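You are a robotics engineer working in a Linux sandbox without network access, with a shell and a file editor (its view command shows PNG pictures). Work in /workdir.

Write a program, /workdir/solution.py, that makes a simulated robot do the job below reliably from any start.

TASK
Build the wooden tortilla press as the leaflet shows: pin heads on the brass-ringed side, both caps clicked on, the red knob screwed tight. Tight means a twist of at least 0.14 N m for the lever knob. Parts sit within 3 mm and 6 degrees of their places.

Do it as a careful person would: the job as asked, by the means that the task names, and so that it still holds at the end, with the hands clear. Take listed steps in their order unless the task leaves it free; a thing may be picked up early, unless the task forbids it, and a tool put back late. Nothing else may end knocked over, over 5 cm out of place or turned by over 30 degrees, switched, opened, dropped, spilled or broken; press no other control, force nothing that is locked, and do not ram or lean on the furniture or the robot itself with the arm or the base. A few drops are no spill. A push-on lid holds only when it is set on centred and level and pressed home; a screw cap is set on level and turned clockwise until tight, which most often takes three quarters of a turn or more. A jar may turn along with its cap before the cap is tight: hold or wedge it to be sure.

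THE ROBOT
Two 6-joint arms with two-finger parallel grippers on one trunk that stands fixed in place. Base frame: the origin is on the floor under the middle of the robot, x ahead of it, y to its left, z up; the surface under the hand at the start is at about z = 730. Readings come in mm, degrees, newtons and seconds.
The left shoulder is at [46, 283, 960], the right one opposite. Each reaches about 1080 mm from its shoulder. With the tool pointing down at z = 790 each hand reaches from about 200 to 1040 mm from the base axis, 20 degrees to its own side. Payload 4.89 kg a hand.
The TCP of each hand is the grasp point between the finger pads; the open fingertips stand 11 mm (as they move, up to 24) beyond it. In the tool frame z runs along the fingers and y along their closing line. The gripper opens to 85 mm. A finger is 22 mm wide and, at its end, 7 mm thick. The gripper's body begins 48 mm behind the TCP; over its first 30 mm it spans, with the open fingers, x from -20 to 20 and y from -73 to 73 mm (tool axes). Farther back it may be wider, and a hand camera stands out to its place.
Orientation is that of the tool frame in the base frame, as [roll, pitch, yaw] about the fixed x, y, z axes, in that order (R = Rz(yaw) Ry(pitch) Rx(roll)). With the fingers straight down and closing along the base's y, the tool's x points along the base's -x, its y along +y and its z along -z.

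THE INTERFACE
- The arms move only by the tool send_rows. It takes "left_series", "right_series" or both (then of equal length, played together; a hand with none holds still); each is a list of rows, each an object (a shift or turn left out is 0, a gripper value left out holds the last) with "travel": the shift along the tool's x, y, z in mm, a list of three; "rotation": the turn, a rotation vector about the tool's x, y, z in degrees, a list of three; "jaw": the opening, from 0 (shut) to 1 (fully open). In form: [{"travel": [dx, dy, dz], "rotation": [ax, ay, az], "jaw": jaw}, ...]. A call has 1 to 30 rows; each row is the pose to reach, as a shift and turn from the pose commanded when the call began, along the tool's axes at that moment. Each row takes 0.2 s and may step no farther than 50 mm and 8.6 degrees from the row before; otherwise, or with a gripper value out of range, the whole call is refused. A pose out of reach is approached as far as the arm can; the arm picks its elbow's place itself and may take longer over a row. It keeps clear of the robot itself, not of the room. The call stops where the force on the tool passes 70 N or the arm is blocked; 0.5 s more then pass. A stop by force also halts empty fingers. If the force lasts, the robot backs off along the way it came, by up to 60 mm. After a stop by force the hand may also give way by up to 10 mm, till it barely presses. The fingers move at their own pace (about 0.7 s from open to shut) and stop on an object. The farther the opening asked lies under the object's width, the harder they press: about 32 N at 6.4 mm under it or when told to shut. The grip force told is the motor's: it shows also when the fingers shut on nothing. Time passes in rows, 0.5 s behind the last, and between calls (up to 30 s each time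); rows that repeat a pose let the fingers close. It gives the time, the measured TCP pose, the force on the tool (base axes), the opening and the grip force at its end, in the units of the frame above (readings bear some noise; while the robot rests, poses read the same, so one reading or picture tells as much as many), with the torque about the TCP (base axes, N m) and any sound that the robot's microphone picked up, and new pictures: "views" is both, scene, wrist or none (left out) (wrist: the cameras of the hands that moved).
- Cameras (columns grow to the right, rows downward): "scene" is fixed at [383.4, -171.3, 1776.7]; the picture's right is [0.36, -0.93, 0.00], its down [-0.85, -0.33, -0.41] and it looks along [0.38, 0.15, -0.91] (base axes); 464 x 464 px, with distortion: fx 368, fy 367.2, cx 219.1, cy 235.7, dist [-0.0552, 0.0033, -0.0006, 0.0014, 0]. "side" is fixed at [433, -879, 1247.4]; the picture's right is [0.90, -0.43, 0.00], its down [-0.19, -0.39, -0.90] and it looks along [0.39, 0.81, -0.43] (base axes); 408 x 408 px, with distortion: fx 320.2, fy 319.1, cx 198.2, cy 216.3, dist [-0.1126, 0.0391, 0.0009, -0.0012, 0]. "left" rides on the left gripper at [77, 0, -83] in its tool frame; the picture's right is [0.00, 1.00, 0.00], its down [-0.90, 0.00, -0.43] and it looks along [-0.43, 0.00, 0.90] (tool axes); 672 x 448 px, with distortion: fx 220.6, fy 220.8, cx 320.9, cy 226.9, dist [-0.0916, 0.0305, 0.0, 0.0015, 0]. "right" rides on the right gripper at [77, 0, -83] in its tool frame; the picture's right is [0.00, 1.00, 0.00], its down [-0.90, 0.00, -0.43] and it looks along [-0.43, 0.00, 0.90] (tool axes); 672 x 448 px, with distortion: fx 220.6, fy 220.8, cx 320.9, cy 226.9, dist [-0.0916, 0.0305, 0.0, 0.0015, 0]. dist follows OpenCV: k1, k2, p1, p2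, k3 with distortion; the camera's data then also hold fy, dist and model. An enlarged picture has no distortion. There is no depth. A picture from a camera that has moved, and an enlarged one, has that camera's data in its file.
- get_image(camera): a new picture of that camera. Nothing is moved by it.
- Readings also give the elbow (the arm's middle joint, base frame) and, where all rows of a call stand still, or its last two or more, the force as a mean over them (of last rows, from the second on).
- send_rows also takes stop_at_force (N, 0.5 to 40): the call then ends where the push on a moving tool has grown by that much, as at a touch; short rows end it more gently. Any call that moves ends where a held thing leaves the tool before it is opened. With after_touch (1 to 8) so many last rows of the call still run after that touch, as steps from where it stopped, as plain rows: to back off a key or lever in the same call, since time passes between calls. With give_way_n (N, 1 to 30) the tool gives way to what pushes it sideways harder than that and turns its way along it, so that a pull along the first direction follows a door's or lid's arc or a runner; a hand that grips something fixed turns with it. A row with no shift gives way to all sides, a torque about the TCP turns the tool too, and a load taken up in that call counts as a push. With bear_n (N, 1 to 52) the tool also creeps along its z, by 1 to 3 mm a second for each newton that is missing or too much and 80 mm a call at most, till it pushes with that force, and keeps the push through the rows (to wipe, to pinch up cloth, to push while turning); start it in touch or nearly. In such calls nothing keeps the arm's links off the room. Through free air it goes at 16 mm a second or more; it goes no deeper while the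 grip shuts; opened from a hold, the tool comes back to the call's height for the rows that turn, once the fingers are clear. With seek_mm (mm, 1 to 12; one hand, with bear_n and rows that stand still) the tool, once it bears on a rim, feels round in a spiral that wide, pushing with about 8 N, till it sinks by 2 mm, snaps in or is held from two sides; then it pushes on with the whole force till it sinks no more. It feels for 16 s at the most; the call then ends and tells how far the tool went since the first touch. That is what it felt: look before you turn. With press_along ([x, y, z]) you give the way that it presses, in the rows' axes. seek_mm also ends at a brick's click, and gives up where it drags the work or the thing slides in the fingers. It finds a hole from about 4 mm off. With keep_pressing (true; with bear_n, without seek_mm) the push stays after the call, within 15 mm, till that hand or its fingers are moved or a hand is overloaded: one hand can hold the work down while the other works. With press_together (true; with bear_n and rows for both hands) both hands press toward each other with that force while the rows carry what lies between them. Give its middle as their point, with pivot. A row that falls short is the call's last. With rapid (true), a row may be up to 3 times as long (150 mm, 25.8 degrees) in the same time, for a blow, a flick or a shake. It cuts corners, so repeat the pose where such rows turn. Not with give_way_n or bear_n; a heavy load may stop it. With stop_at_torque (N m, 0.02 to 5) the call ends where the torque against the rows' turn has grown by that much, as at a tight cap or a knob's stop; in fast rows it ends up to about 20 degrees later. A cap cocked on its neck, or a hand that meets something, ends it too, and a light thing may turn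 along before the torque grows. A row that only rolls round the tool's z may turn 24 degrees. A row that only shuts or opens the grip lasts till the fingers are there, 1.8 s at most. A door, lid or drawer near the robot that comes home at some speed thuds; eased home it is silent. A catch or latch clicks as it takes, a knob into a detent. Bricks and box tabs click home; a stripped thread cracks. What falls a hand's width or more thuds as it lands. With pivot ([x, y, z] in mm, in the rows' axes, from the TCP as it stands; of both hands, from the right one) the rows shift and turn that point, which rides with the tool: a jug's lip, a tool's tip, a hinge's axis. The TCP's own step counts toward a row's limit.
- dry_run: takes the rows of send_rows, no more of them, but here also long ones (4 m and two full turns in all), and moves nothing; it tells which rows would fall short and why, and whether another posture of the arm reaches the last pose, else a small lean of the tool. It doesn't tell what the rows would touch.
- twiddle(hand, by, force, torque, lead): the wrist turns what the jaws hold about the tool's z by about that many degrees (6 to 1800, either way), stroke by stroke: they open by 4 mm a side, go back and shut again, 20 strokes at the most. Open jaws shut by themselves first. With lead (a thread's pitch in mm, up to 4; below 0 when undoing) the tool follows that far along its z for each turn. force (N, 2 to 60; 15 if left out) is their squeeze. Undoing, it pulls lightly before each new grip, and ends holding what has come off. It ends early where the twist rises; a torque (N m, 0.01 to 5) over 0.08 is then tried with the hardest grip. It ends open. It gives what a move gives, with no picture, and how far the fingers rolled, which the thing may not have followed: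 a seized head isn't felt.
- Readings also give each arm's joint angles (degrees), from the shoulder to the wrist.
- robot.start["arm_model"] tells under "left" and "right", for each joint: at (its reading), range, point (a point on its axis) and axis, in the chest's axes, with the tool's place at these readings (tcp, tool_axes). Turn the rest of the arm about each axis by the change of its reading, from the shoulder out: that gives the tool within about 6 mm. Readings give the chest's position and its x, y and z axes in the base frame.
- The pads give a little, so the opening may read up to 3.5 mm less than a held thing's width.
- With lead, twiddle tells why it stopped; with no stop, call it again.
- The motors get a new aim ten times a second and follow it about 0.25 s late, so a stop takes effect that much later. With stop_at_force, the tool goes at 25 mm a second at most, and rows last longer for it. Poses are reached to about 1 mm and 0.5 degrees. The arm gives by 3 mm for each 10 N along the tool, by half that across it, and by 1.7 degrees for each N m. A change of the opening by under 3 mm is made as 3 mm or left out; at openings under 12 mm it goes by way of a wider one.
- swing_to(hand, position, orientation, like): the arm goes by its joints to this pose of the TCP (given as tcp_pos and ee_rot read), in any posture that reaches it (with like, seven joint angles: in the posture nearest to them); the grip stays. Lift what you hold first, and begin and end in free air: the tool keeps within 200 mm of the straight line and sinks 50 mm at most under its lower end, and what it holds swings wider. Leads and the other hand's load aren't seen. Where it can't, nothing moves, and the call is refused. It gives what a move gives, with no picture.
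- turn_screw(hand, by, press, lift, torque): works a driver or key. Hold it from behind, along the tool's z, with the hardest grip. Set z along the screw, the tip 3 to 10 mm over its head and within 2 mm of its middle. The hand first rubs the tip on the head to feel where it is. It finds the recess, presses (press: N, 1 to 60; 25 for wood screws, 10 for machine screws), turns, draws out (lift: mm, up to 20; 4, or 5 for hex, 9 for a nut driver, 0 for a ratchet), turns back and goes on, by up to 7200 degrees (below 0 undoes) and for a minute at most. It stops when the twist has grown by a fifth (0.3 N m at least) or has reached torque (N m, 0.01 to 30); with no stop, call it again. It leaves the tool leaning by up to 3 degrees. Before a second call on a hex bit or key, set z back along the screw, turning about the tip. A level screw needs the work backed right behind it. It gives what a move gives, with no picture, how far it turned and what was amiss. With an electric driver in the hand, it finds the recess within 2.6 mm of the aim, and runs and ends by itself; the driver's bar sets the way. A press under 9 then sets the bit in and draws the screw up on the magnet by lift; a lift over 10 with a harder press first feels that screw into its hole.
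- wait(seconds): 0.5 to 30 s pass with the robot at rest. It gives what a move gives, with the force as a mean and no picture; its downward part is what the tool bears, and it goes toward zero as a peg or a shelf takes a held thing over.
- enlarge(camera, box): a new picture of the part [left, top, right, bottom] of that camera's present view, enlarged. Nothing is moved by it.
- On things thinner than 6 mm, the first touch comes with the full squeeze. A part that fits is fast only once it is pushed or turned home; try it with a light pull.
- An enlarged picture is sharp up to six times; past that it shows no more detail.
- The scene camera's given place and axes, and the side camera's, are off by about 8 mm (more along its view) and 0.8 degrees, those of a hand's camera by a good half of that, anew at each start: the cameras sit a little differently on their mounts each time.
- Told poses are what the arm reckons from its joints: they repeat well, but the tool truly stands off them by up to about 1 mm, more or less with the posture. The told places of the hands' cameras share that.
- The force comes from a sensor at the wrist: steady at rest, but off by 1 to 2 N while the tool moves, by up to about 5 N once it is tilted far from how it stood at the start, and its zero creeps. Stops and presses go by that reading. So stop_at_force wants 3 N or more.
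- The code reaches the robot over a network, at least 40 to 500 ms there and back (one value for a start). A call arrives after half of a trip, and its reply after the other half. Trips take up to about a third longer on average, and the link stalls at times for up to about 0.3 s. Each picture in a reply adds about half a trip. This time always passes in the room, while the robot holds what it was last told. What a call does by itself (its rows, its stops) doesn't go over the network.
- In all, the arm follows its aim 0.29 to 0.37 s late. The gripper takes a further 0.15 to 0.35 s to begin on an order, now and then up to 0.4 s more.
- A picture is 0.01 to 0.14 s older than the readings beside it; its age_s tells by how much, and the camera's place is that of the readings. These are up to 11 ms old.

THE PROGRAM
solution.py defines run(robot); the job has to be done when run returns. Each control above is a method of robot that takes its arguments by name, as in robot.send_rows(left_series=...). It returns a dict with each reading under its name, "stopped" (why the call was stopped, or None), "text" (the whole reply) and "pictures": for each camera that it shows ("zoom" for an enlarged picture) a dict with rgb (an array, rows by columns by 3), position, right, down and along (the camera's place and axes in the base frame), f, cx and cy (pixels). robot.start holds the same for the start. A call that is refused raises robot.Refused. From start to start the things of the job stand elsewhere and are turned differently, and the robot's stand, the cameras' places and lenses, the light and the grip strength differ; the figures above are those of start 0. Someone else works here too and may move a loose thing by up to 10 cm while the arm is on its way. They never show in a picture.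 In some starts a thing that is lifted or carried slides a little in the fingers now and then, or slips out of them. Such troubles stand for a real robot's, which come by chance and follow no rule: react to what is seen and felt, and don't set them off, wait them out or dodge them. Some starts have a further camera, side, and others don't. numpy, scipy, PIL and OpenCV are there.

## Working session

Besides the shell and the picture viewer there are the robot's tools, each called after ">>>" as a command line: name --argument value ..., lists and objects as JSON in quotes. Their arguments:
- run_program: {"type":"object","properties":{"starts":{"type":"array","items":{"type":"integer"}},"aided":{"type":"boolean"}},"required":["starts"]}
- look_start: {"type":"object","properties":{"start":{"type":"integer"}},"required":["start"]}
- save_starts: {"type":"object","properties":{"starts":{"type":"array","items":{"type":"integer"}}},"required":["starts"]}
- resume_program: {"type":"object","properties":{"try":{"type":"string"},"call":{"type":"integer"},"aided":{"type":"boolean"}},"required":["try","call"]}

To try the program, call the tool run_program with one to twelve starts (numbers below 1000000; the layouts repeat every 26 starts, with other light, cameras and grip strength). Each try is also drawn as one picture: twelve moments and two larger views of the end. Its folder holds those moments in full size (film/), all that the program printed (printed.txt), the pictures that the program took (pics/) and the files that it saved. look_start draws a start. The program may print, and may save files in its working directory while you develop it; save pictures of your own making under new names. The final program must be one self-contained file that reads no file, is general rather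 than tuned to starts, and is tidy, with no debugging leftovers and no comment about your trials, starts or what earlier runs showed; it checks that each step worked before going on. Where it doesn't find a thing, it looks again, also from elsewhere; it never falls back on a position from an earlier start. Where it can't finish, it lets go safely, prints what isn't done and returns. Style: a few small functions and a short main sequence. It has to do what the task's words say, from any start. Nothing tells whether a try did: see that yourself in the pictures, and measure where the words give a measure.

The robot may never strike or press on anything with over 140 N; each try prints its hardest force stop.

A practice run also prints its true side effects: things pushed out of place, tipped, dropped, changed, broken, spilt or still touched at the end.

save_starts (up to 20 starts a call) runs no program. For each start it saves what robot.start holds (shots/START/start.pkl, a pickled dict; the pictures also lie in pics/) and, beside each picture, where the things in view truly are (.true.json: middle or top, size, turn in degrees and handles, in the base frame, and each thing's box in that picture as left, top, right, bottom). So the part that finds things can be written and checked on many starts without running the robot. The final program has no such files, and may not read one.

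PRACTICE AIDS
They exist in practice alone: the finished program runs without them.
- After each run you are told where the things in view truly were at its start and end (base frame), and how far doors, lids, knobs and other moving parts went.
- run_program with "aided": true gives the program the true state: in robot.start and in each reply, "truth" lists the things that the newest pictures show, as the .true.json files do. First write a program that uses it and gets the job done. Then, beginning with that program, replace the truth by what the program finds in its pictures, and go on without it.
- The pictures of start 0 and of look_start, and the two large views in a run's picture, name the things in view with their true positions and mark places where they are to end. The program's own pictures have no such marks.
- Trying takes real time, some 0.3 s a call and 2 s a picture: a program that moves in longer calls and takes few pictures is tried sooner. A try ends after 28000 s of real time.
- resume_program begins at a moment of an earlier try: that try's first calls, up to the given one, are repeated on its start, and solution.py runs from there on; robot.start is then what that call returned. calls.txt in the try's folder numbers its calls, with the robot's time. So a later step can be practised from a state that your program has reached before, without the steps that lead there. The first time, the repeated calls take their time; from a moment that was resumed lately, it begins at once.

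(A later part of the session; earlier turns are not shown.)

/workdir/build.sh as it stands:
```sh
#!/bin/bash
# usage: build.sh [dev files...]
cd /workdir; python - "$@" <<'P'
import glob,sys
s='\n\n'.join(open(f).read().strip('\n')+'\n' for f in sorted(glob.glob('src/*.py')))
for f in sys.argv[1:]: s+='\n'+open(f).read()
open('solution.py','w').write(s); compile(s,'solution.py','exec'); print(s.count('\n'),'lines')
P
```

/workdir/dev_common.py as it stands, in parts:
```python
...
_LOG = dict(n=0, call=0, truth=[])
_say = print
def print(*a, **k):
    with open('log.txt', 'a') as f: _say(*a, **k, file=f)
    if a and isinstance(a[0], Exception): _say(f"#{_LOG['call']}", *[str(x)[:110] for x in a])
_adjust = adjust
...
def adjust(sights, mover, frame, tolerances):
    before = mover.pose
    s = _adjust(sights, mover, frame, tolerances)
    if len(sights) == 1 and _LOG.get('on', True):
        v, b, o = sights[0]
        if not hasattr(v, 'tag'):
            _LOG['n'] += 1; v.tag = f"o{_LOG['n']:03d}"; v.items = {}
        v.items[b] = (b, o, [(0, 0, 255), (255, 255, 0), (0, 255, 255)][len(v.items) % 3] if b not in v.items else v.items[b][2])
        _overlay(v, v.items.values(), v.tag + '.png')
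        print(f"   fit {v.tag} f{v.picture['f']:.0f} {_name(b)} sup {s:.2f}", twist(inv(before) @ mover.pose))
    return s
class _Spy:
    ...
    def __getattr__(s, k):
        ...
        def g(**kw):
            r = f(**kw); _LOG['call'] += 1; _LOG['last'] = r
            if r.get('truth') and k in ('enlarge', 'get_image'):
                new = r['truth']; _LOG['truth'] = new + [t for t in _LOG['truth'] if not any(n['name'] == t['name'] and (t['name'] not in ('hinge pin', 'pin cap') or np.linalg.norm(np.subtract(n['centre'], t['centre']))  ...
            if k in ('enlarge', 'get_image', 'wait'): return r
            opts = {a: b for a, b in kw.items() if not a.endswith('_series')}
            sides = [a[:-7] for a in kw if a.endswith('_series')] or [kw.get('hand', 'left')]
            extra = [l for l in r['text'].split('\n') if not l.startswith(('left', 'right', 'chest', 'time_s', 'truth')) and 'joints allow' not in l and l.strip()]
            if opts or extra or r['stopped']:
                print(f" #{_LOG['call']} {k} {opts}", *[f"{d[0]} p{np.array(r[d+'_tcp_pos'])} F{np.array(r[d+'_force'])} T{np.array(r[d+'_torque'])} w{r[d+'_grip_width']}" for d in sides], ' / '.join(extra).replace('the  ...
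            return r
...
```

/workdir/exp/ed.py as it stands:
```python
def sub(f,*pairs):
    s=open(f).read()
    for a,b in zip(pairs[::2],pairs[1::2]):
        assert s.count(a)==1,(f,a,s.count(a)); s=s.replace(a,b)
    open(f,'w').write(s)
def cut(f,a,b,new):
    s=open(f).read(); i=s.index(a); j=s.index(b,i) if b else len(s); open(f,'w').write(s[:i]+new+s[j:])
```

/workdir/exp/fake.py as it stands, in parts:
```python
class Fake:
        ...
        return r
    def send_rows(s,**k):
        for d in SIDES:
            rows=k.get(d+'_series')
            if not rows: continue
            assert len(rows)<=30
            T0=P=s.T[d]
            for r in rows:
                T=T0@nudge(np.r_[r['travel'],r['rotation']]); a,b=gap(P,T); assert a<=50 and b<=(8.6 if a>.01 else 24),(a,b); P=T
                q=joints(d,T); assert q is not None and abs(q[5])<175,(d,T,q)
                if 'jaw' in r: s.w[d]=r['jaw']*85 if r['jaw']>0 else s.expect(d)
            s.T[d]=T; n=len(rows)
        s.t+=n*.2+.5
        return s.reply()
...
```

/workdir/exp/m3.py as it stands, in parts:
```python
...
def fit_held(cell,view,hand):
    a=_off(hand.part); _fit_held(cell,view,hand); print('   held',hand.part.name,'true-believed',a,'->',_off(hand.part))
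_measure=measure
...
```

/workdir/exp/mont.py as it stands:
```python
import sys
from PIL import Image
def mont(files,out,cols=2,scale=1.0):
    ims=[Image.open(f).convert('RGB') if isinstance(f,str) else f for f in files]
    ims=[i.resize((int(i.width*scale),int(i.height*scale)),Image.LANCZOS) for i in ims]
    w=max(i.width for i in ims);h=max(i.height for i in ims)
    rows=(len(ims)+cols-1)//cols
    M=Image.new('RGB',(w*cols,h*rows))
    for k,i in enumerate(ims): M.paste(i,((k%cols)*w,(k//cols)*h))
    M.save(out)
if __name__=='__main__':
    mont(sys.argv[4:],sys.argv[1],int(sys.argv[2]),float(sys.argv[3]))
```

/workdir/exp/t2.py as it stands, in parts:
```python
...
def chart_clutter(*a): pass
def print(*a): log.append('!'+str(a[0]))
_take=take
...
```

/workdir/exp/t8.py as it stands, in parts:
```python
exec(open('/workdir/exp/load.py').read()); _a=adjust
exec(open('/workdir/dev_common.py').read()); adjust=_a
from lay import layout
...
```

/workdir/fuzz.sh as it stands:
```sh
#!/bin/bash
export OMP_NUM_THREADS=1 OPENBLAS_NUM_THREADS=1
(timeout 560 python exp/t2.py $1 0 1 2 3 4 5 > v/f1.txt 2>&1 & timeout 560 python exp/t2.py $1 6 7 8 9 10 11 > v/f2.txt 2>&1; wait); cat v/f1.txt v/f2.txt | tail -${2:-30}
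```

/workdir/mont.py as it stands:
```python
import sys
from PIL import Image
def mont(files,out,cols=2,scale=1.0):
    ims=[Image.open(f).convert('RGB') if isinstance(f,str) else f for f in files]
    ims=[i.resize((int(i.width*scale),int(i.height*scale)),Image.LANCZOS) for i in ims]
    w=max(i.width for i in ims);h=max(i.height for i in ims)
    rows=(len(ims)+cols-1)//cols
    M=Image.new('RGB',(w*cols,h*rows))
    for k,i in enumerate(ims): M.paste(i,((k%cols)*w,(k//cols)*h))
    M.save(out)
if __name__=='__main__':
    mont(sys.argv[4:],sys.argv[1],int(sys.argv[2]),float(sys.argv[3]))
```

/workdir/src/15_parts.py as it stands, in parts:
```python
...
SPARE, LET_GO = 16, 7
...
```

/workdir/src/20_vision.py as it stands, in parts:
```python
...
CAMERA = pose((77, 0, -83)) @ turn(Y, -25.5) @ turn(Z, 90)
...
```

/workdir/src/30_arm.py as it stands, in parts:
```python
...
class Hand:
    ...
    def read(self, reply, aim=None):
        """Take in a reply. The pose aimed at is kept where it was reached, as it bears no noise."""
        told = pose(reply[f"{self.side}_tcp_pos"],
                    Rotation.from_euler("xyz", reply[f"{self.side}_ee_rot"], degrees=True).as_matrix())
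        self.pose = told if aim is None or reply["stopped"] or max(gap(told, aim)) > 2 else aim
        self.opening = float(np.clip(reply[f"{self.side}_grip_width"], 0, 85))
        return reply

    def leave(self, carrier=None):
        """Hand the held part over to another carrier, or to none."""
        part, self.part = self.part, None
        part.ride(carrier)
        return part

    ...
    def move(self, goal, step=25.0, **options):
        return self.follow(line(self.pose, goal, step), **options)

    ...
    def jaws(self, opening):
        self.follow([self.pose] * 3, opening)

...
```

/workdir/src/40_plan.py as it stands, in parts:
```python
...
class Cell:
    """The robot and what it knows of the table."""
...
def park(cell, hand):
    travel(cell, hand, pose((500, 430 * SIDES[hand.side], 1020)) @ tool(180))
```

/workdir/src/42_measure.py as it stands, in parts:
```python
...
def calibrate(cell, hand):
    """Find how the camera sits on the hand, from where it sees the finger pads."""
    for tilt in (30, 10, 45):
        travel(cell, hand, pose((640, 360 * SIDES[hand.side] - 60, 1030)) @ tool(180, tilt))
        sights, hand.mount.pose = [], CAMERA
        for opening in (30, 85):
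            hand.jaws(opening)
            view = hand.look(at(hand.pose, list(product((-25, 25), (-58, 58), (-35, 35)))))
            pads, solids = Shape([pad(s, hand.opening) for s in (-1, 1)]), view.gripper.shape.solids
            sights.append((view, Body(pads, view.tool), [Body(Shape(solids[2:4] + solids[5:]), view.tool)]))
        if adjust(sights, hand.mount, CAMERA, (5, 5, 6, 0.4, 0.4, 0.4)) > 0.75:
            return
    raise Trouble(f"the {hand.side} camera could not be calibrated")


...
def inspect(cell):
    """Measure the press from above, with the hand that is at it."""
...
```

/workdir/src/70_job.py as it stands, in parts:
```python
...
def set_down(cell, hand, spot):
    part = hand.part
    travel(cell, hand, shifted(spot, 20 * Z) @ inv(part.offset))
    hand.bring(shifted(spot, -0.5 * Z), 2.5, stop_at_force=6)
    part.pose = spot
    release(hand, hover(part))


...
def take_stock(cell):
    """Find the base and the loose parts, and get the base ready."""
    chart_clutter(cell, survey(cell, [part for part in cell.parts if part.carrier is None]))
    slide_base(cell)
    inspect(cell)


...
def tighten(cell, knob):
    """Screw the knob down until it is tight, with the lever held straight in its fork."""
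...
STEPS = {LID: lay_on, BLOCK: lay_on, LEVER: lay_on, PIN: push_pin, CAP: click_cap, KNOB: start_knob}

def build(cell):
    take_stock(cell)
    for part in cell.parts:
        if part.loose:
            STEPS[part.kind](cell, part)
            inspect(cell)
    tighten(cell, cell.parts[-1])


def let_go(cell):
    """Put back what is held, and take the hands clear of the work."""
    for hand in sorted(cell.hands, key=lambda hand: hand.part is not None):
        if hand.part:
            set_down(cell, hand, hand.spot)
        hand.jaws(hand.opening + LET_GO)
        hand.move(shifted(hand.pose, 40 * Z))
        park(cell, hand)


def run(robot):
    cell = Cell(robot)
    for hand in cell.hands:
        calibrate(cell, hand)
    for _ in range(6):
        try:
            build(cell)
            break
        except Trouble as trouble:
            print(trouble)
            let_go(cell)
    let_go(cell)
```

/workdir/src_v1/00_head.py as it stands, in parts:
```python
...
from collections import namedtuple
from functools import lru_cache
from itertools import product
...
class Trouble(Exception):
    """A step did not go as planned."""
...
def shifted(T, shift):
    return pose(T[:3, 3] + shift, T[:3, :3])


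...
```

```bash
cd /workdir && python - <<'P'
exec(open('exp/ed.py').read())
f='src/70_job.py'
cut(f,'def build(',None,'''def build(cell):
    for hand in cell.hands:
        if hand.mount.pose is CAMERA:
            calibrate(cell, hand)
    take_stock(cell)
    for part in cell.parts:
        if part.loose:
            STEPS[part.kind](cell, part)
            inspect(cell)
    tighten(cell, cell.parts[-1])


def let_go(cell):
    """Put back what is held, and take the hands clear of the work."""
    for hand in sorted(cell.hands, key=lambda hand: hand.part is not None):
        with suppress(Trouble, cell.robot.Refused):
            if hand.part:
                set_down(cell, hand, hand.spot)
        with suppress(Trouble, cell.robot.Refused):
            if hand.part:
                hand.move(shifted(hand.pose, -200 * Z), 5, stop_at_force=12)
                hand.leave()
            hand.jaws(hand.opening + LET_GO)
            park(cell, hand)


def run(robot):
    cell = Cell(robot)
    for _ in range(8):
        try:
            build(cell)
            return
        except (Trouble, robot.Refused) as trouble:
            print("Setback:", trouble)
        finally:
            let_go(cell)
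    print("Not done:", *[f"fitting the {part.name}," for part in cell.parts if part.loose], "tightening the knob")
''')
sub(f,'2.5, stop_at_force=6)','2.5, stop_at_force=12)')
sub('src/00_head.py','from functools','from contextlib import suppress\nfrom functools')
sub('src/42_measure.py','sights, hand.mount.pose = [], CAMERA','sights = []','''            return
    raise Trouble(f"the {hand.side} camera''','''            return
        hand.mount.pose = CAMERA
    raise Trouble(f"the {hand.side} camera''')
sub('dev_common.py',"""if a and isinstance(a[0], Exception): _say(f"#{_LOG['call']}", *[str(x)[:110] for x in a])""","""if a and a[0] in ('Setback:', 'Not done:'): _say(f"#{_LOG['call']}", *[str(x)[:110] for x in a[1:]])""",
"if a and a[0] in","if a and isinstance(a[0], str) and a[0] in",
"""    if len(sights) == 1 and _LOG.get('on', True):
        v, b, o = sights[0]
""","""    if mover is not sights[0][0].mount and _LOG.get('on', True):
        v, b, o = sights[0]
""","""        v.items[b] = (b, o, [(0, 0, 255), (255, 255, 0), (0, 255, 255)][len(v.items) % 3] if b not in v.items else v.items[b][2])
""","""        for _, c, o in sights: v.items[c] = (c, o, (0, 0, 255) if isinstance(getattr(c, 'carrier', None), Hand) else (255, 255, 0))
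""","and 'joints allow' not in l and l.strip()]","and 'joints allow' not in l and not l.startswith('hardest') and l.strip()]",
"            if opts or extra or r['stopped']:","""            if 'leant' in r['text'] or 'thud' in r['text'] or 'crack' in r['text']: _say(f"#{_LOG['call']}", extra[0][:80])
            if opts or extra or r['stopped']:""")
sub('exp/t2.py',"log.append('!'+str(a[0]))","log.append('!'+str(a[-1]))")
P
./fuzz.sh 1
```

```text
0 site[711. -42.]12 base:l0 lid:l1 pin:l3 cap:r4 block:r2 lever:r2 pin:l3 cap:r3 knob:r1 moved[ 736. -254.] knob:r1 knob:r3 sim 391 cpu 13
1 site[764. -73.]24 base:r0 lid:l2 pin:l6 cap:r3 block:r2 moved[ 768. -309.] block:r2 lever:r12 lever:r3 pin:l3 cap:r3 knob:r3 knob:r7 sim 435 cpu 17
2 site[813. -83.]12 base:l0 lid:l2 pin:r8 cap:r6 cap:l3 block:r2 lever:r4 moved[ 810. -419.] lever:r4 lever:r3 pin:l3 pin:r3 cap:r8 cap:l4 knob:r0 knob:l0 sim 571 cpu 76
3 site[ 726. -176.]0 base:r0 lid:l2 pin:l3 cap:r3 block:r4 lever:r4 pin:l3 moved[704. 226.] pin:l3 cap:r3 knob:r1 knob:r1 sim 413 cpu 7
4 site[826. -52.]0 lid:l15 lid:l1 pin:l3 pin:r3 cap:l4 block:r3 lever:r19 lever:r3 pin:l3 pin:r3 cap:r8 cap:l6 knob:r0 moved[ 805. -350.] knob:r0 knob:l0 sim 575 cpu 57
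5 site[ 723. -140.]12 block:l2 base:r0 lid:l1 pin:l3 cap:r5 moved[ 947. -249.] cap:r4 block:r2 lever:r2 pin:l3 cap:r3 knob:r1 knob:r2 sim 431 cpu 19
6 site[ 821. -168.]12 base:r0 lid:l6 lid:l2 pin:r3 cap:l6 block:r2 lever:r3 pin:l4 moved[827. 160.] pin:l4 pin:r4 cap:l4 knob:r6 knob:r0 knob:r0 sim 518 cpu 23
7 site[ 715. -135.]0 base:r0 lid:l1 pin:l4 moved[679.  91.] pin:l3 cap:r3 block:r2 lever:r2 pin:l3 cap:r3 knob:r6 knob:r1 knob:r1 sim 413 cpu 17
8 site[ 714. -109.]12 base:r0 lid:l1 moved[850. 191.] lid:l0 pin:l3 cap:r7 block:r2 lever:r2 pin:l3 cap:r3 knob:r2 knob:r4 sim 432 cpu 12
9 site[ 710. -102.]24 cap:r1 base:r0 lid:l3 lid:l1 pin:l4 cap:r4 block:r2 lever:r3 pin:l3 moved[789.  50.] pin:l3 cap:r3 knob:r0 knob:r0 sim 472 cpu 33
10 site[ 716. -196.]12 base:r0 lid:l4 pin:l3 cap:r3 block:r2 lever:r2 pin:l3 moved[655. 194.] pin:l3 cap:r3 knob:r0 knob:r0 sim 420 cpu 7
11 site[723. -86.]24 cap:r0 knob:l2 base:r0 lid:l1 pin:l4 cap:r3 block:r2 lever:r2 moved[ 833. -381.] lever:r2 pin:l3 cap:r3 knob:r1 knob:r2 sim 465 cpu 38
```

```bash
cd /workdir && ./build.sh dev_common.py exp/m3.py
```

```text
1428 lines
```

>>> run_program --starts '[1,2,4,6,7,8]' --aided true

```text
start 1: the program ran to its end; ended at 952 s after 424 calls; force stops 0; side effects: none; picture: runs/020_start1/film.png
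truly, at the start (base frame, mm): press base middle [904.0, -103.0, 790.0], turned -95.0 degrees; press lid middle [916.0, 192.0, 759.0], turned -180.0 degrees; pressure block middle [822.0, -273.0, 737.0], turned 91.0 degrees; press lever middle [972.0, -360.0, 749.0], turned -178.0 degrees; hinge pin middle [707.0, 124.0, 737.0], turned 12.0 degrees; hinge pin middle [803.0, 198.0, 737.0], turned 16.0 degrees; lever knob middle [705.0, -390.0, 745.0], turned 111.0 degrees; pin cap middle [780.0, -326.0, 738.0], turned -159.0 degrees; pin cap middle [872.0, -360.0, 738.0], turned -158.0 degrees
truly, at the end (base frame, mm): press base middle [745.0, -72.0, 790.0], turned -128.0 degrees; press lid middle [760.0, -84.0, 787.0], turned -129.0 degrees; pressure block middle [745.0, -71.0, 813.0], turned 52.0 degrees; press lever middle [758.0, -82.0, 839.0], turned -128.0 degrees; hinge pin middle [829.0, -136.0, 792.0], turned -39.0 degrees; hinge pin middle [665.0, -5.0, 832.0], turned -39.0 degrees; lever knob middle [849.0, -154.0, 867.0], turned -36.0 degrees; pin cap middle [638.0, -39.0, 832.0], turned -38.0 degrees; pin cap middle [802.0, -169.0, 792.0], turned 141.0 degrees; domino box middle [450.0, -780.0, 775.0], turned 4.0 degrees
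#113 the left hand was held up on its way
#296 the knob is out of reach
#317 the knob is out of reach
#339 the knob is out of reach
#359 the knob is out of reach
#379 the knob is out of reach
#400 the knob is out of reach
#421 the knob is out of reach
#424 tightening the knob
calls 424 t 952.3

start 2: the program ran to its end; ended at 1402 s after 652 calls; force stops 0; side effects: none; picture: runs/020_start2/film.png
truly, at the start (base frame, mm): press base middle [833.0, -83.0, 790.0], turned 72.0 degrees; press lid middle [931.0, 176.0, 759.0], turned 7.0 degrees; pressure block middle [715.0, -316.0, 737.0], turned 143.0 degrees; press lever middle [823.0, -471.0, 749.0], turned -77.0 degrees; hinge pin middle [710.0, 98.0, 737.0], turned 8.0 degrees; hinge pin middle [794.0, 220.0, 737.0], turned 37.0 degrees; lever knob middle [885.0, -309.0, 745.0], turned 32.0 degrees; pin cap middle [945.0, -262.0, 738.0], turned 25.0 degrees; pin cap middle [1001.0, -316.0, 738.0], turned -98.0 degrees
truly, at the end (base frame, mm): press base middle [817.0, -59.0, 790.0], turned 84.0 degrees; press lid middle [802.0, -57.0, 787.0], turned 84.0 degrees; pressure block middle [715.0, -316.0, 737.0], turned 143.0 degrees; press lever middle [823.0, -471.0, 749.0], turned -77.0 degrees; hinge pin middle [739.0, 119.0, 737.0], turned 104.0 degrees; hinge pin middle [794.0, 220.0, 737.0], turned 37.0 degrees; lever knob middle [885.0, -309.0, 745.0], turned 32.0 degrees; pin cap middle [945.0, -262.0, 738.0], turned 25.0 degrees; pin cap middle [1001.0, -316.0, 738.0], turned -98.0 degrees; domino box middle [450.0, -730.0, 775.0], turned 4.0 degrees
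#85 the lid does not go in
#159 the lid does not go in
#241 the lid does not go in
#309 the lid does not go in
#381 the lid does not go in
#507 the lid pin does not go in
#574 the lid pin does not go in
#643 the lid pin does not go in
#652 fitting the lid pin, fitting the lid cap, fitting the block, fitting the lever, fitting the lever pin, fitting the lever cap, fitting the knob, tightening the knob
calls 652 t 1402.4

start 4: the program ran to its end; ended at 979 s after 316 calls; force stops 0; side effects: none; picture: runs/020_start4/film.png
truly, at the start (base frame, mm): press base middle [826.0, -52.0, 790.0], turned 79.0 degrees; press lid middle [971.0, 153.0, 759.0], turned -92.0 degrees; pressure block middle [721.0, -402.0, 737.0], turned -102.0 degrees; press lever middle [1004.0, -157.0, 749.0], turned 179.0 degrees; hinge pin middle [713.0, 132.0, 737.0], turned -7.0 degrees; hinge pin middle [829.0, 247.0, 737.0], turned 23.0 degrees; lever knob middle [826.0, -293.0, 745.0], turned 34.0 degrees; pin cap middle [780.0, -199.0, 738.0], turned -164.0 degrees; pin cap middle [956.0, -228.0, 738.0], turned 30.0 degrees; domino box middle [450.0, -730.0, 775.0], turned 4.0 degrees
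truly, at the end (base frame, mm): press base middle [826.0, -52.0, 790.0], turned 79.0 degrees; press lid middle [807.0, -48.0, 787.0], turned 79.0 degrees; pressure block middle [826.0, -51.0, 813.0], turned -101.0 degrees; press lever middle [810.0, -48.0, 839.0], turned 80.0 degrees; hinge pin middle [928.0, -73.0, 832.0], turned 169.0 degrees; hinge pin middle [722.0, -34.0, 792.0], turned 169.0 degrees; lever knob middle [695.0, -28.0, 862.0], turned -18.0 degrees; pin cap middle [730.0, 8.0, 792.0], turned 169.0 degrees; pin cap middle [936.0, -31.0, 833.0], turned 169.0 degrees; domino box middle [450.0, -730.0, 775.0], turned 4.0 degrees
calls 316 t 978.5

start 6: the program ran to its end; ended at 1047 s after 422 calls; force stops 0; side effects: none; picture: runs/020_start6/film.png
truly, at the start (base frame, mm): press base middle [841.0, -168.0, 790.0], turned 85.0 degrees; press lid middle [965.0, 88.0, 759.0], turned -96.0 degrees; pressure block middle [857.0, -348.0, 737.0], turned 99.0 degrees; press lever middle [916.0, -488.0, 749.0], turned 102.0 degrees; hinge pin middle [721.0, 0.0, 737.0], turned 42.0 degrees; hinge pin middle [778.0, 117.0, 737.0], turned 11.0 degrees; lever knob middle [991.0, -336.0, 745.0], turned -35.0 degrees; pin cap middle [711.0, -388.0, 738.0], turned -128.0 degrees; pin cap middle [875.0, -46.0, 738.0], turned -76.0 degrees
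truly, at the end (base frame, mm): press base middle [821.0, -170.0, 790.0], turned 96.0 degrees; press lid middle [802.0, -171.0, 787.0], turned 96.0 degrees; pressure block middle [820.0, -169.0, 813.0], turned 95.0 degrees; press lever middle [805.0, -170.0, 839.0], turned 96.0 degrees; hinge pin middle [716.0, -183.0, 792.0], turned -174.0 degrees; hinge pin middle [925.0, -161.0, 832.0], turned 6.0 degrees; lever knob middle [991.0, -336.0, 745.0], turned -35.0 degrees; pin cap middle [711.0, -321.0, 739.0], turned -147.0 degrees; pin cap middle [712.0, -140.0, 792.0], turned 6.0 degrees
#114 heard: thud
#114 the lid cap slipped out of the fingers
#275 the lever cap is not where it was
#313 the lever cap is not where it was
#337 no clear way for the left hand
#357 no clear way for the left hand
#377 no clear way for the left hand
#398 no clear way for the left hand
#419 no clear way for the left hand
#422 fitting the lever cap, fitting the knob, tightening the knob
calls 422 t 1047.0

start 7: the program ran to its end; ended at 750 s after 299 calls; force stops 0; side effects: none; picture: runs/020_start7/film.png
truly, at the start (base frame, mm): press base middle [835.0, -135.0, 790.0], turned -91.0 degrees; press lid middle [876.0, 149.0, 759.0], turned -98.0 degrees; pressure block middle [844.0, -275.0, 737.0], turned -124.0 degrees; press lever middle [815.0, -405.0, 749.0], turned -76.0 degrees; hinge pin middle [685.0, 136.0, 737.0], turned -1.0 degrees; hinge pin middle [738.0, 124.0, 737.0], turned 10.0 degrees; lever knob middle [860.0, -505.0, 745.0], turned -76.0 degrees; pin cap middle [877.0, 5.0, 738.0], turned -120.0 degrees; pin cap middle [986.0, -408.0, 738.0], turned 173.0 degrees
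truly, at the end (base frame, mm): press base middle [715.0, -136.0, 790.0], turned -79.0 degrees; press lid middle [734.0, -132.0, 787.0], turned -79.0 degrees; pressure block middle [716.0, -136.0, 813.0], turned -79.0 degrees; press lever middle [730.0, -134.0, 839.0], turned -80.0 degrees; hinge pin middle [818.0, -114.0, 792.0], turned 11.0 degrees; hinge pin middle [611.0, -153.0, 832.0], turned 9.0 degrees; lever knob middle [844.0, -113.0, 862.0], turned -122.0 degrees; pin cap middle [826.0, -156.0, 792.0], turned -169.0 degrees; pin cap middle [619.0, -195.0, 833.0], turned -170.0 degrees; domino box middle [400.0, -780.0, 775.0], turned 4.0 degrees
#229 the left hand was held up on its way
calls 299 t 749.8

start 8: the program ran to its end; ended at 979 s after 423 calls; force stops 0; side effects: none; picture: runs/020_start8/film.png
truly, at the start (base frame, mm): press base middle [814.0, -79.0, 790.0], turned -85.0 degrees; press lid middle [879.0, 158.0, 759.0], turned 25.0 degrees; pressure block middle [820.0, -231.0, 737.0], turned 65.0 degrees; press lever middle [765.0, -436.0, 749.0], turned 145.0 degrees; hinge pin middle [666.0, 164.0, 737.0], turned -16.0 degrees; hinge pin middle [736.0, 210.0, 737.0], turned 13.0 degrees; lever knob middle [907.0, -241.0, 745.0], turned -90.0 degrees; pin cap middle [961.0, -245.0, 738.0], turned -15.0 degrees; pin cap middle [648.0, -260.0, 738.0], turned -120.0 degrees
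truly, at the end (base frame, mm): press base middle [715.0, -113.0, 790.0], turned -74.0 degrees; press lid middle [733.0, -107.0, 787.0], turned -75.0 degrees; pressure block middle [715.0, -112.0, 813.0], turned 105.0 degrees; press lever middle [731.0, -107.0, 839.0], turned -74.0 degrees; hinge pin middle [614.0, -139.0, 832.0], turned 15.0 degrees; hinge pin middle [816.0, -83.0, 792.0], turned 14.0 degrees; lever knob middle [842.0, -75.0, 867.0], turned -130.0 degrees; pin cap middle [626.0, -180.0, 832.0], turned -164.0 degrees; pin cap middle [827.0, -124.0, 793.0], turned 15.0 degrees; domino box middle [400.0, -730.0, 775.0], turned 4.0 degrees
#52 the base is not where it was
#155 the left hand was held up on its way
#316 the knob is out of reach
#336 the knob is out of reach
#357 the knob is out of reach
#378 the knob is out of reach
#399 the knob is out of reach
#420 the knob is out of reach
#423 tightening the knob
calls 423 t 978.8
```

```bash
cd /workdir && cat > lg.sh <<'P'
#!/bin/bash
# lg.sh run from to : log lines between two call numbers
python - "$@" <<'Q'
import sys,re
on=False; a,b=int(sys.argv[2]),int(sys.argv[3]); n=0
for l in open(f'/workdir/runs/{sys.argv[1]}/log.txt'):
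    m=re.search(r'#(\d+)|call (\d+)',l)
    if m: n=int(m.group(1) or m.group(2))
    if a<=n<=b and 'found:' not in l or 'found:' in l and a<=n<=b and len(sys.argv)>4:
        l=re.sub(r' +',' ',l.strip()); l=re.sub(r' T\[.*?\]','',l); l=l.replace('send_rows ','').replace("'stop_at_force': ",'').replace('true-believed','err').replace('stopped in row','row').replace('[ ','[').replace(' ]',']')
        l=re.sub(r'\((left|right) hand\)','',l); l=re.sub(r'(-?\d+\.\d)\d',r'\1',l)
        print(l[:230 if 'found' not in l else 400])
Q
P
chmod +x lg.sh; ./lg.sh 020_start1 104 114; echo; ./lg.sh 020_start7 220 230; echo; ./lg.sh 020_start8 148 156; echo; ./lg.sh 020_start2 44 75
```

```text
#106 {3} l p[885.2 -57.3 806.8] F[0.8 2.4 -0.3] w0.0
#108 {6} r p[833.2 -174.1 802.4] F[-2.1 -2.1 -0.5] w17.6
#109 {30} r p[835.8 -171.8 802.4] F[0. -1.2 -1.4] w17.6 l p[885.7 -56.4 808.4] F[1. 2.2 0.2] w0.0 heard: snap / row 19 : touch
>> #112 inspect
Setback: the left hand was held up on its way
>> #113 let_go

>> #220 back_pin left lever pin
#222 {3} l p[600.2 -85.8 846.6] F[2. -0.4 -0.9] w0.0 row 16 : touch
#224 {6} r p[621.9 -213.2 842.1] F[-1. -0.1 1.] w17.6
#225 {30} r p[622. -211.3 842.7] F[-1.1 -0.9 1.] w17.6 l p[600.7 -86.8 846.8] F[1.7 1.5 0.4] w0.0 heard: snap / row 15 : touch
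>> #228 inspect
Setback: the left hand was held up on its way
>> #229 let_go

#148 {3} l p[796.4 -16.6 805.8] F[0.4 0.8 0.2] w0.0
#150 {6} r p[831.8 -141.4 803.8] F[0. -0.2 -1.3] w17.7
#151 {30} r p[831.1 -139.6 804.3] F[-0.6 -1.6 -0.2] w17.7 l p[797.9 -19.1 805.8] F[0.8 3.9 -0.3] w0.0 heard: snap / row 18 : touch
>> #154 inspect
Setback: the left hand was held up on its way
>> #155 let_go

#47 {8} l p[935.4 168.7 780.9] F[0.7 -0.5 0.6] w46.0
>> #50 aim left
fit o004 f294 lid sup 0.9 [0.2 0.1 0.8 -0.2 -0.4 0.2]
fit o004 f294 lid sup 0.9 [0.3 -0.0 1.0 -0.6 -0.3 0.1]
held lid err [-1.6 -0.4 -1.3] t1 -> [-1.3 -0.2 -2.] t1
fit o004 f294 base sup 0.9 [-1.7 -0. 0.7 0. 0. 0.0]
fit o005 f294 lid sup 0.9 [-0.0 0.0 0.0 -0.0 0.0 0.]
fit o005 f294 lid sup 0.9 [-0.0 0.0 0.0 -0.0 0. 0.]
held lid err [-1.5 -1.1 -2.] t1 -> [-1.5 -1.1 -2.1] t1
fit o005 f294 base sup 0.9 [-0.0 -0. 0.0 -0. 0. -0.0]
#58 {14} l p[803.6 -90.5 853.1] F[-0.2 0.1 -5.3] w29.9
#59 {14} l p[805.2 -90.2 822.6] F[3.3 -0.5 -3.] w29.9 row 21 : touch
#62 {14} l p[802.2 -89.2 823.1] F[-0.8 -0.1 -2.9] w29.9 row 7 : touch
#65 {14} l p[804.2 -90.5 822.8] F[-1.4 -0.3 -2.1] w29.9 row 8 : touch
#68 {14} l p[803.2 -89.8 822.8] F[-1.6 -0.3 -2.5] w29.9 row 7 : touch
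#71 {14} l p[805.4 -89.8 822.6] F[-0.5 -0.1 -3.3] w29.9 row 7 : touch
#74 {14} l p[803.6 -87.1 809.7] F[0.1 -0.4 -2.9] w29.9 row 13 : touch
```

```bash
cd /workdir && ./lg.sh 020_start2 28 43 | grep -v "^>>"; ./lg.sh 020_start2 75 86 | grep "{14}"; ./lg.sh 020_start2 120 160 | grep -E "\{14\}|held|base sup"; ./lg.sh 020_start2 420 508 | grep -E "\{14\}|\{5\}|held|base sup|measured" ; python mont.py v/a.png 2 1 runs/020_start2/o005.png runs/020_start2/film/02*.png
```

```text
fit o001 f314 base sup 0.9 [1.8 3.0 0.3 0.0 0. -0.0]
fit o001 f314 base sup 0.7 [-2.7 -2.6 -1.8 0.0 0.0 -0.0]
measured base err [-0.6 0. -0.8] t0
#33 {8} r p[733.2 -50.8 803.3] F[-0.5 0.4 0.8] w79.1
#35 {20} r p[711.2 -96.5 803.6] F[0.6 -0.1 -4.5] w63.7
fit o002 f341 base sup 0.9 [-0.4 0.4 0.9 0.0 0. -0.1]
fit o002 f341 base sup 0.8 [0.3 -0.0 1.0 0.0 -0. -0.1]
measured base err [-0.4 0.1 -1.4] t0
== checkpoint lay_on lid call 40
fit o003 f339 lid sup 0.9 [-0.6 2.4 1.6 -0.0 -0.0 -0.1]
measured lid err [-3.4 -0.1 -2.2] t0
#77 {14} l p[804.6 -91.8 809.9] F[-0.8 0.7 -2.4] w29.9 row 8 : touch
#80 {14} l p[802.4 -90.4 809.8] F[-1.4 -0.4 -3.1] w29.9 row 8 : touch
#83 {14} l p[806.4 -89.7 809.9] F[-2.3 -0.1 -2.7] w29.9 row 7 : touch
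held lid err [-5.2 -0.6 -0.1] t1 -> [-5.3 -0.7 -0.9] t1
fit o008 f294 base sup 0.9 [-0. -0. 0. -0. -0. -0.0]
held lid err [-4.9 -1.4 -2.1] t0 -> [-1.2 -0.7 -2.7] t0
fit o009 f293 base sup 0.9 [-0.2 0. 0.0 -0. 0. -0.0]
held lid err [-1.4 -0.7 -1.9] t1 -> [-1.4 -0.7 -1.9] t1
fit o010 f294 base sup 0.9 [-0.0 -0. 0.0 -0. 0. -0.0]
#132 {14} l p[804.6 -89.6 851.4] F[-0.2 0.8 -5.7] w29.9
#133 {14} l p[804.1 -90. 808.6] F[-0.5 0.4 -1.8] w29.9 row 27 : touch
#136 {14} l p[804.8 -88.8 808.7] F[-2.1 0.7 -2.7] w29.9 row 8 : touch
#139 {14} l p[805. -90.4 808.6] F[-0.3 0.5 -4.5] w29.9 row 8 : touch
#142 {14} l p[803.5 -89.9 808.5] F[2.9 -0.1 -4.2] w29.9 row 8 : touch
#145 {14} l p[805.1 -89.6 808.8] F[-0.9 -0.4 -3.5] w29.9 row 8 : touch
#148 {14} l p[804.8 -87.4 808.6] F[-1.1 0.7 -2.5] w29.9 row 8 : touch
#151 {14} l p[804.6 -90.7 808.8] F[-1.6 1.4 -3.5] w29.9 row 7 : touch
#154 {14} l p[802.3 -91.3 808.8] F[-0.8 0.6 -3.2] w29.9 row 7 : touch
#157 {14} l p[806.9 -89.2 808.7] F[-1.2 0.5 -2.9] w29.9 row 7 : touch
#423 {14} l p[809.1 -92. 851.9] F[-0.6 0.1 -5.5] w29.9
#424 {14} l p[808.8 -92.5 808.8] F[-1.4 0.2 -3.3] w29.9 row 28 : touch
#427 {14} l p[809.3 -90.8 808.7] F[-1.2 -0.3 -3.1] w29.9 row 8 : touch
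#430 {14} l p[809.2 -92.8 808.9] F[-1.3 0.8 -2.5] w29.9 row 7 : touch
#433 {14} l p[808.7 -92.5 808.8] F[-0.1 -0.3 -3.6] w29.9 row 8 : touch
#436 {14} l p[811.2 -91.5 808.9] F[-1.5 0.7 -2.7] w29.9 row 8 : touch
#439 {14} l p[808.8 -89.7 808.9] F[-0.4 -0.2 -3.5] w29.9 row 8 : touch
#442 {14} l p[809.7 -93.6 808.8] F[-0.4 3.2 -4.1] w29.9 row 8 : touch
#445 {14} l p[806.9 -93.3 808.9] F[-1.8 -0.3 -2.] w29.9 row 8 : touch
#448 {14} l p[811.6 -91.4 808.7] F[-0.8 -0.1 -3.3] w29.9 row 8 : touch
fit o026 f340 base sup 0.8 [0.0 2.7 0.1 0. -0.0 0.3]
measured base err [-0.5 -0.7 -0.6] t0
measured lid pin err [-1. 1.9 -0.] t94
measured lid pin err [-0.5 -0.4 0.2] t94
held lid pin err [-0.2 -1. -0.8] t90 -> [-0.5 -1.4 -1.] t90
fit o029 f899 base sup 0.9 [-0.3 -0.7 0.3 0. 0.0 -0.2]
#481 {5} r p[726.1 -213.5 810.3] F[-1. 1.3 0.3] w17.7 row 22 : touch
#484 {5} r p[726.5 -211.8 810.3] F[-1. 1.2 0.6] w17.2 row 5 : touch
#487 {5} r p[725.9 -209.9 812.3] F[-1. 1.5 -0.1] w17.2 row 5 : touch
#490 {5} r p[726.4 -207.7 811.] F[-1.1 1.2 0.2] w17.2 row 5 : touch
#493 {5} r p[725.1 -205.9 810.9] F[-0.7 1.5 0.] w17.2 row 5 : touch
#496 {5} r p[725.3 -203. 809.2] F[-0.6 0.8 0.6] w17.2 row 6 : touch
#499 {5} r p[725.5 -201.2 813.3] F[-1.8 1.1 -0.2] w17.2 row 5 : touch
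#502 {5} r p[727.4 -199.4 811.5] F[-2.6 1.7 1.5] w17.7 row 6 : touch
#505 {5} r p[722.6 -196.9 811.1] F[-0.8 1.7 -0.1] w17.7 row 6 : touch
```

```bash
cd /workdir && ls && wc -l src/*.py && cat build.sh && cat lg.sh && cat fuzz.sh
```

```text
build.sh
dev_common.py
exp
fuzz.sh
lg.sh
mont.py
pics
runs
shots
solution.py
src
src_v1
start0
v
   84 src/00_head.py
  121 src/10_shapes.py
   30 src/12_gripper.py
  133 src/15_parts.py
  130 src/20_vision.py
  133 src/30_arm.py
  202 src/40_plan.py
   98 src/42_measure.py
  138 src/45_find.py
  227 src/70_job.py
 1296 total
#!/bin/bash
# usage: build.sh [dev files...]
cd /workdir; python - "$@" <<'P'
import glob,sys
s='\n\n'.join(open(f).read().strip('\n')+'\n' for f in sorted(glob.glob('src/*.py')))
for f in sys.argv[1:]: s+='\n'+open(f).read()
open('solution.py','w').write(s); compile(s,'solution.py','exec'); print(s.count('\n'),'lines')
P
#!/bin/bash
# lg.sh run from to : log lines between two call numbers
python - "$@" <<'Q'
import sys,re
on=False; a,b=int(sys.argv[2]),int(sys.argv[3]); n=0
for l in open(f'/workdir/runs/{sys.argv[1]}/log.txt'):
    m=re.search(r'#(\d+)|call (\d+)',l)
    if m: n=int(m.group(1) or m.group(2))
    if a<=n<=b and 'found:' not in l or 'found:' in l and a<=n<=b and len(sys.argv)>4:
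        l=re.sub(r' +',' ',l.strip()); l=re.sub(r' T\[.*?\]','',l); l=l.replace('send_rows ','').replace("'stop_at_force': ",'').replace('true-believed','err').replace('stopped in row','row').replace('[ ','[').replace(' ]',']')
        l=re.sub(r'\((left|right) hand\)','',l); l=re.sub(r'(-?\d+\.\d)\d',r'\1',l)
        print(l[:230 if 'found' not in l else 400])
Q
#!/bin/bash
export OMP_NUM_THREADS=1 OPENBLAS_NUM_THREADS=1
(timeout 560 python exp/t2.py $1 0 1 2 3 4 5 > v/f1.txt 2>&1 & timeout 560 python exp/t2.py $1 6 7 8 9 10 11 > v/f2.txt 2>&1; wait); cat v/f1.txt v/f2.txt | tail -${2:-30}
```

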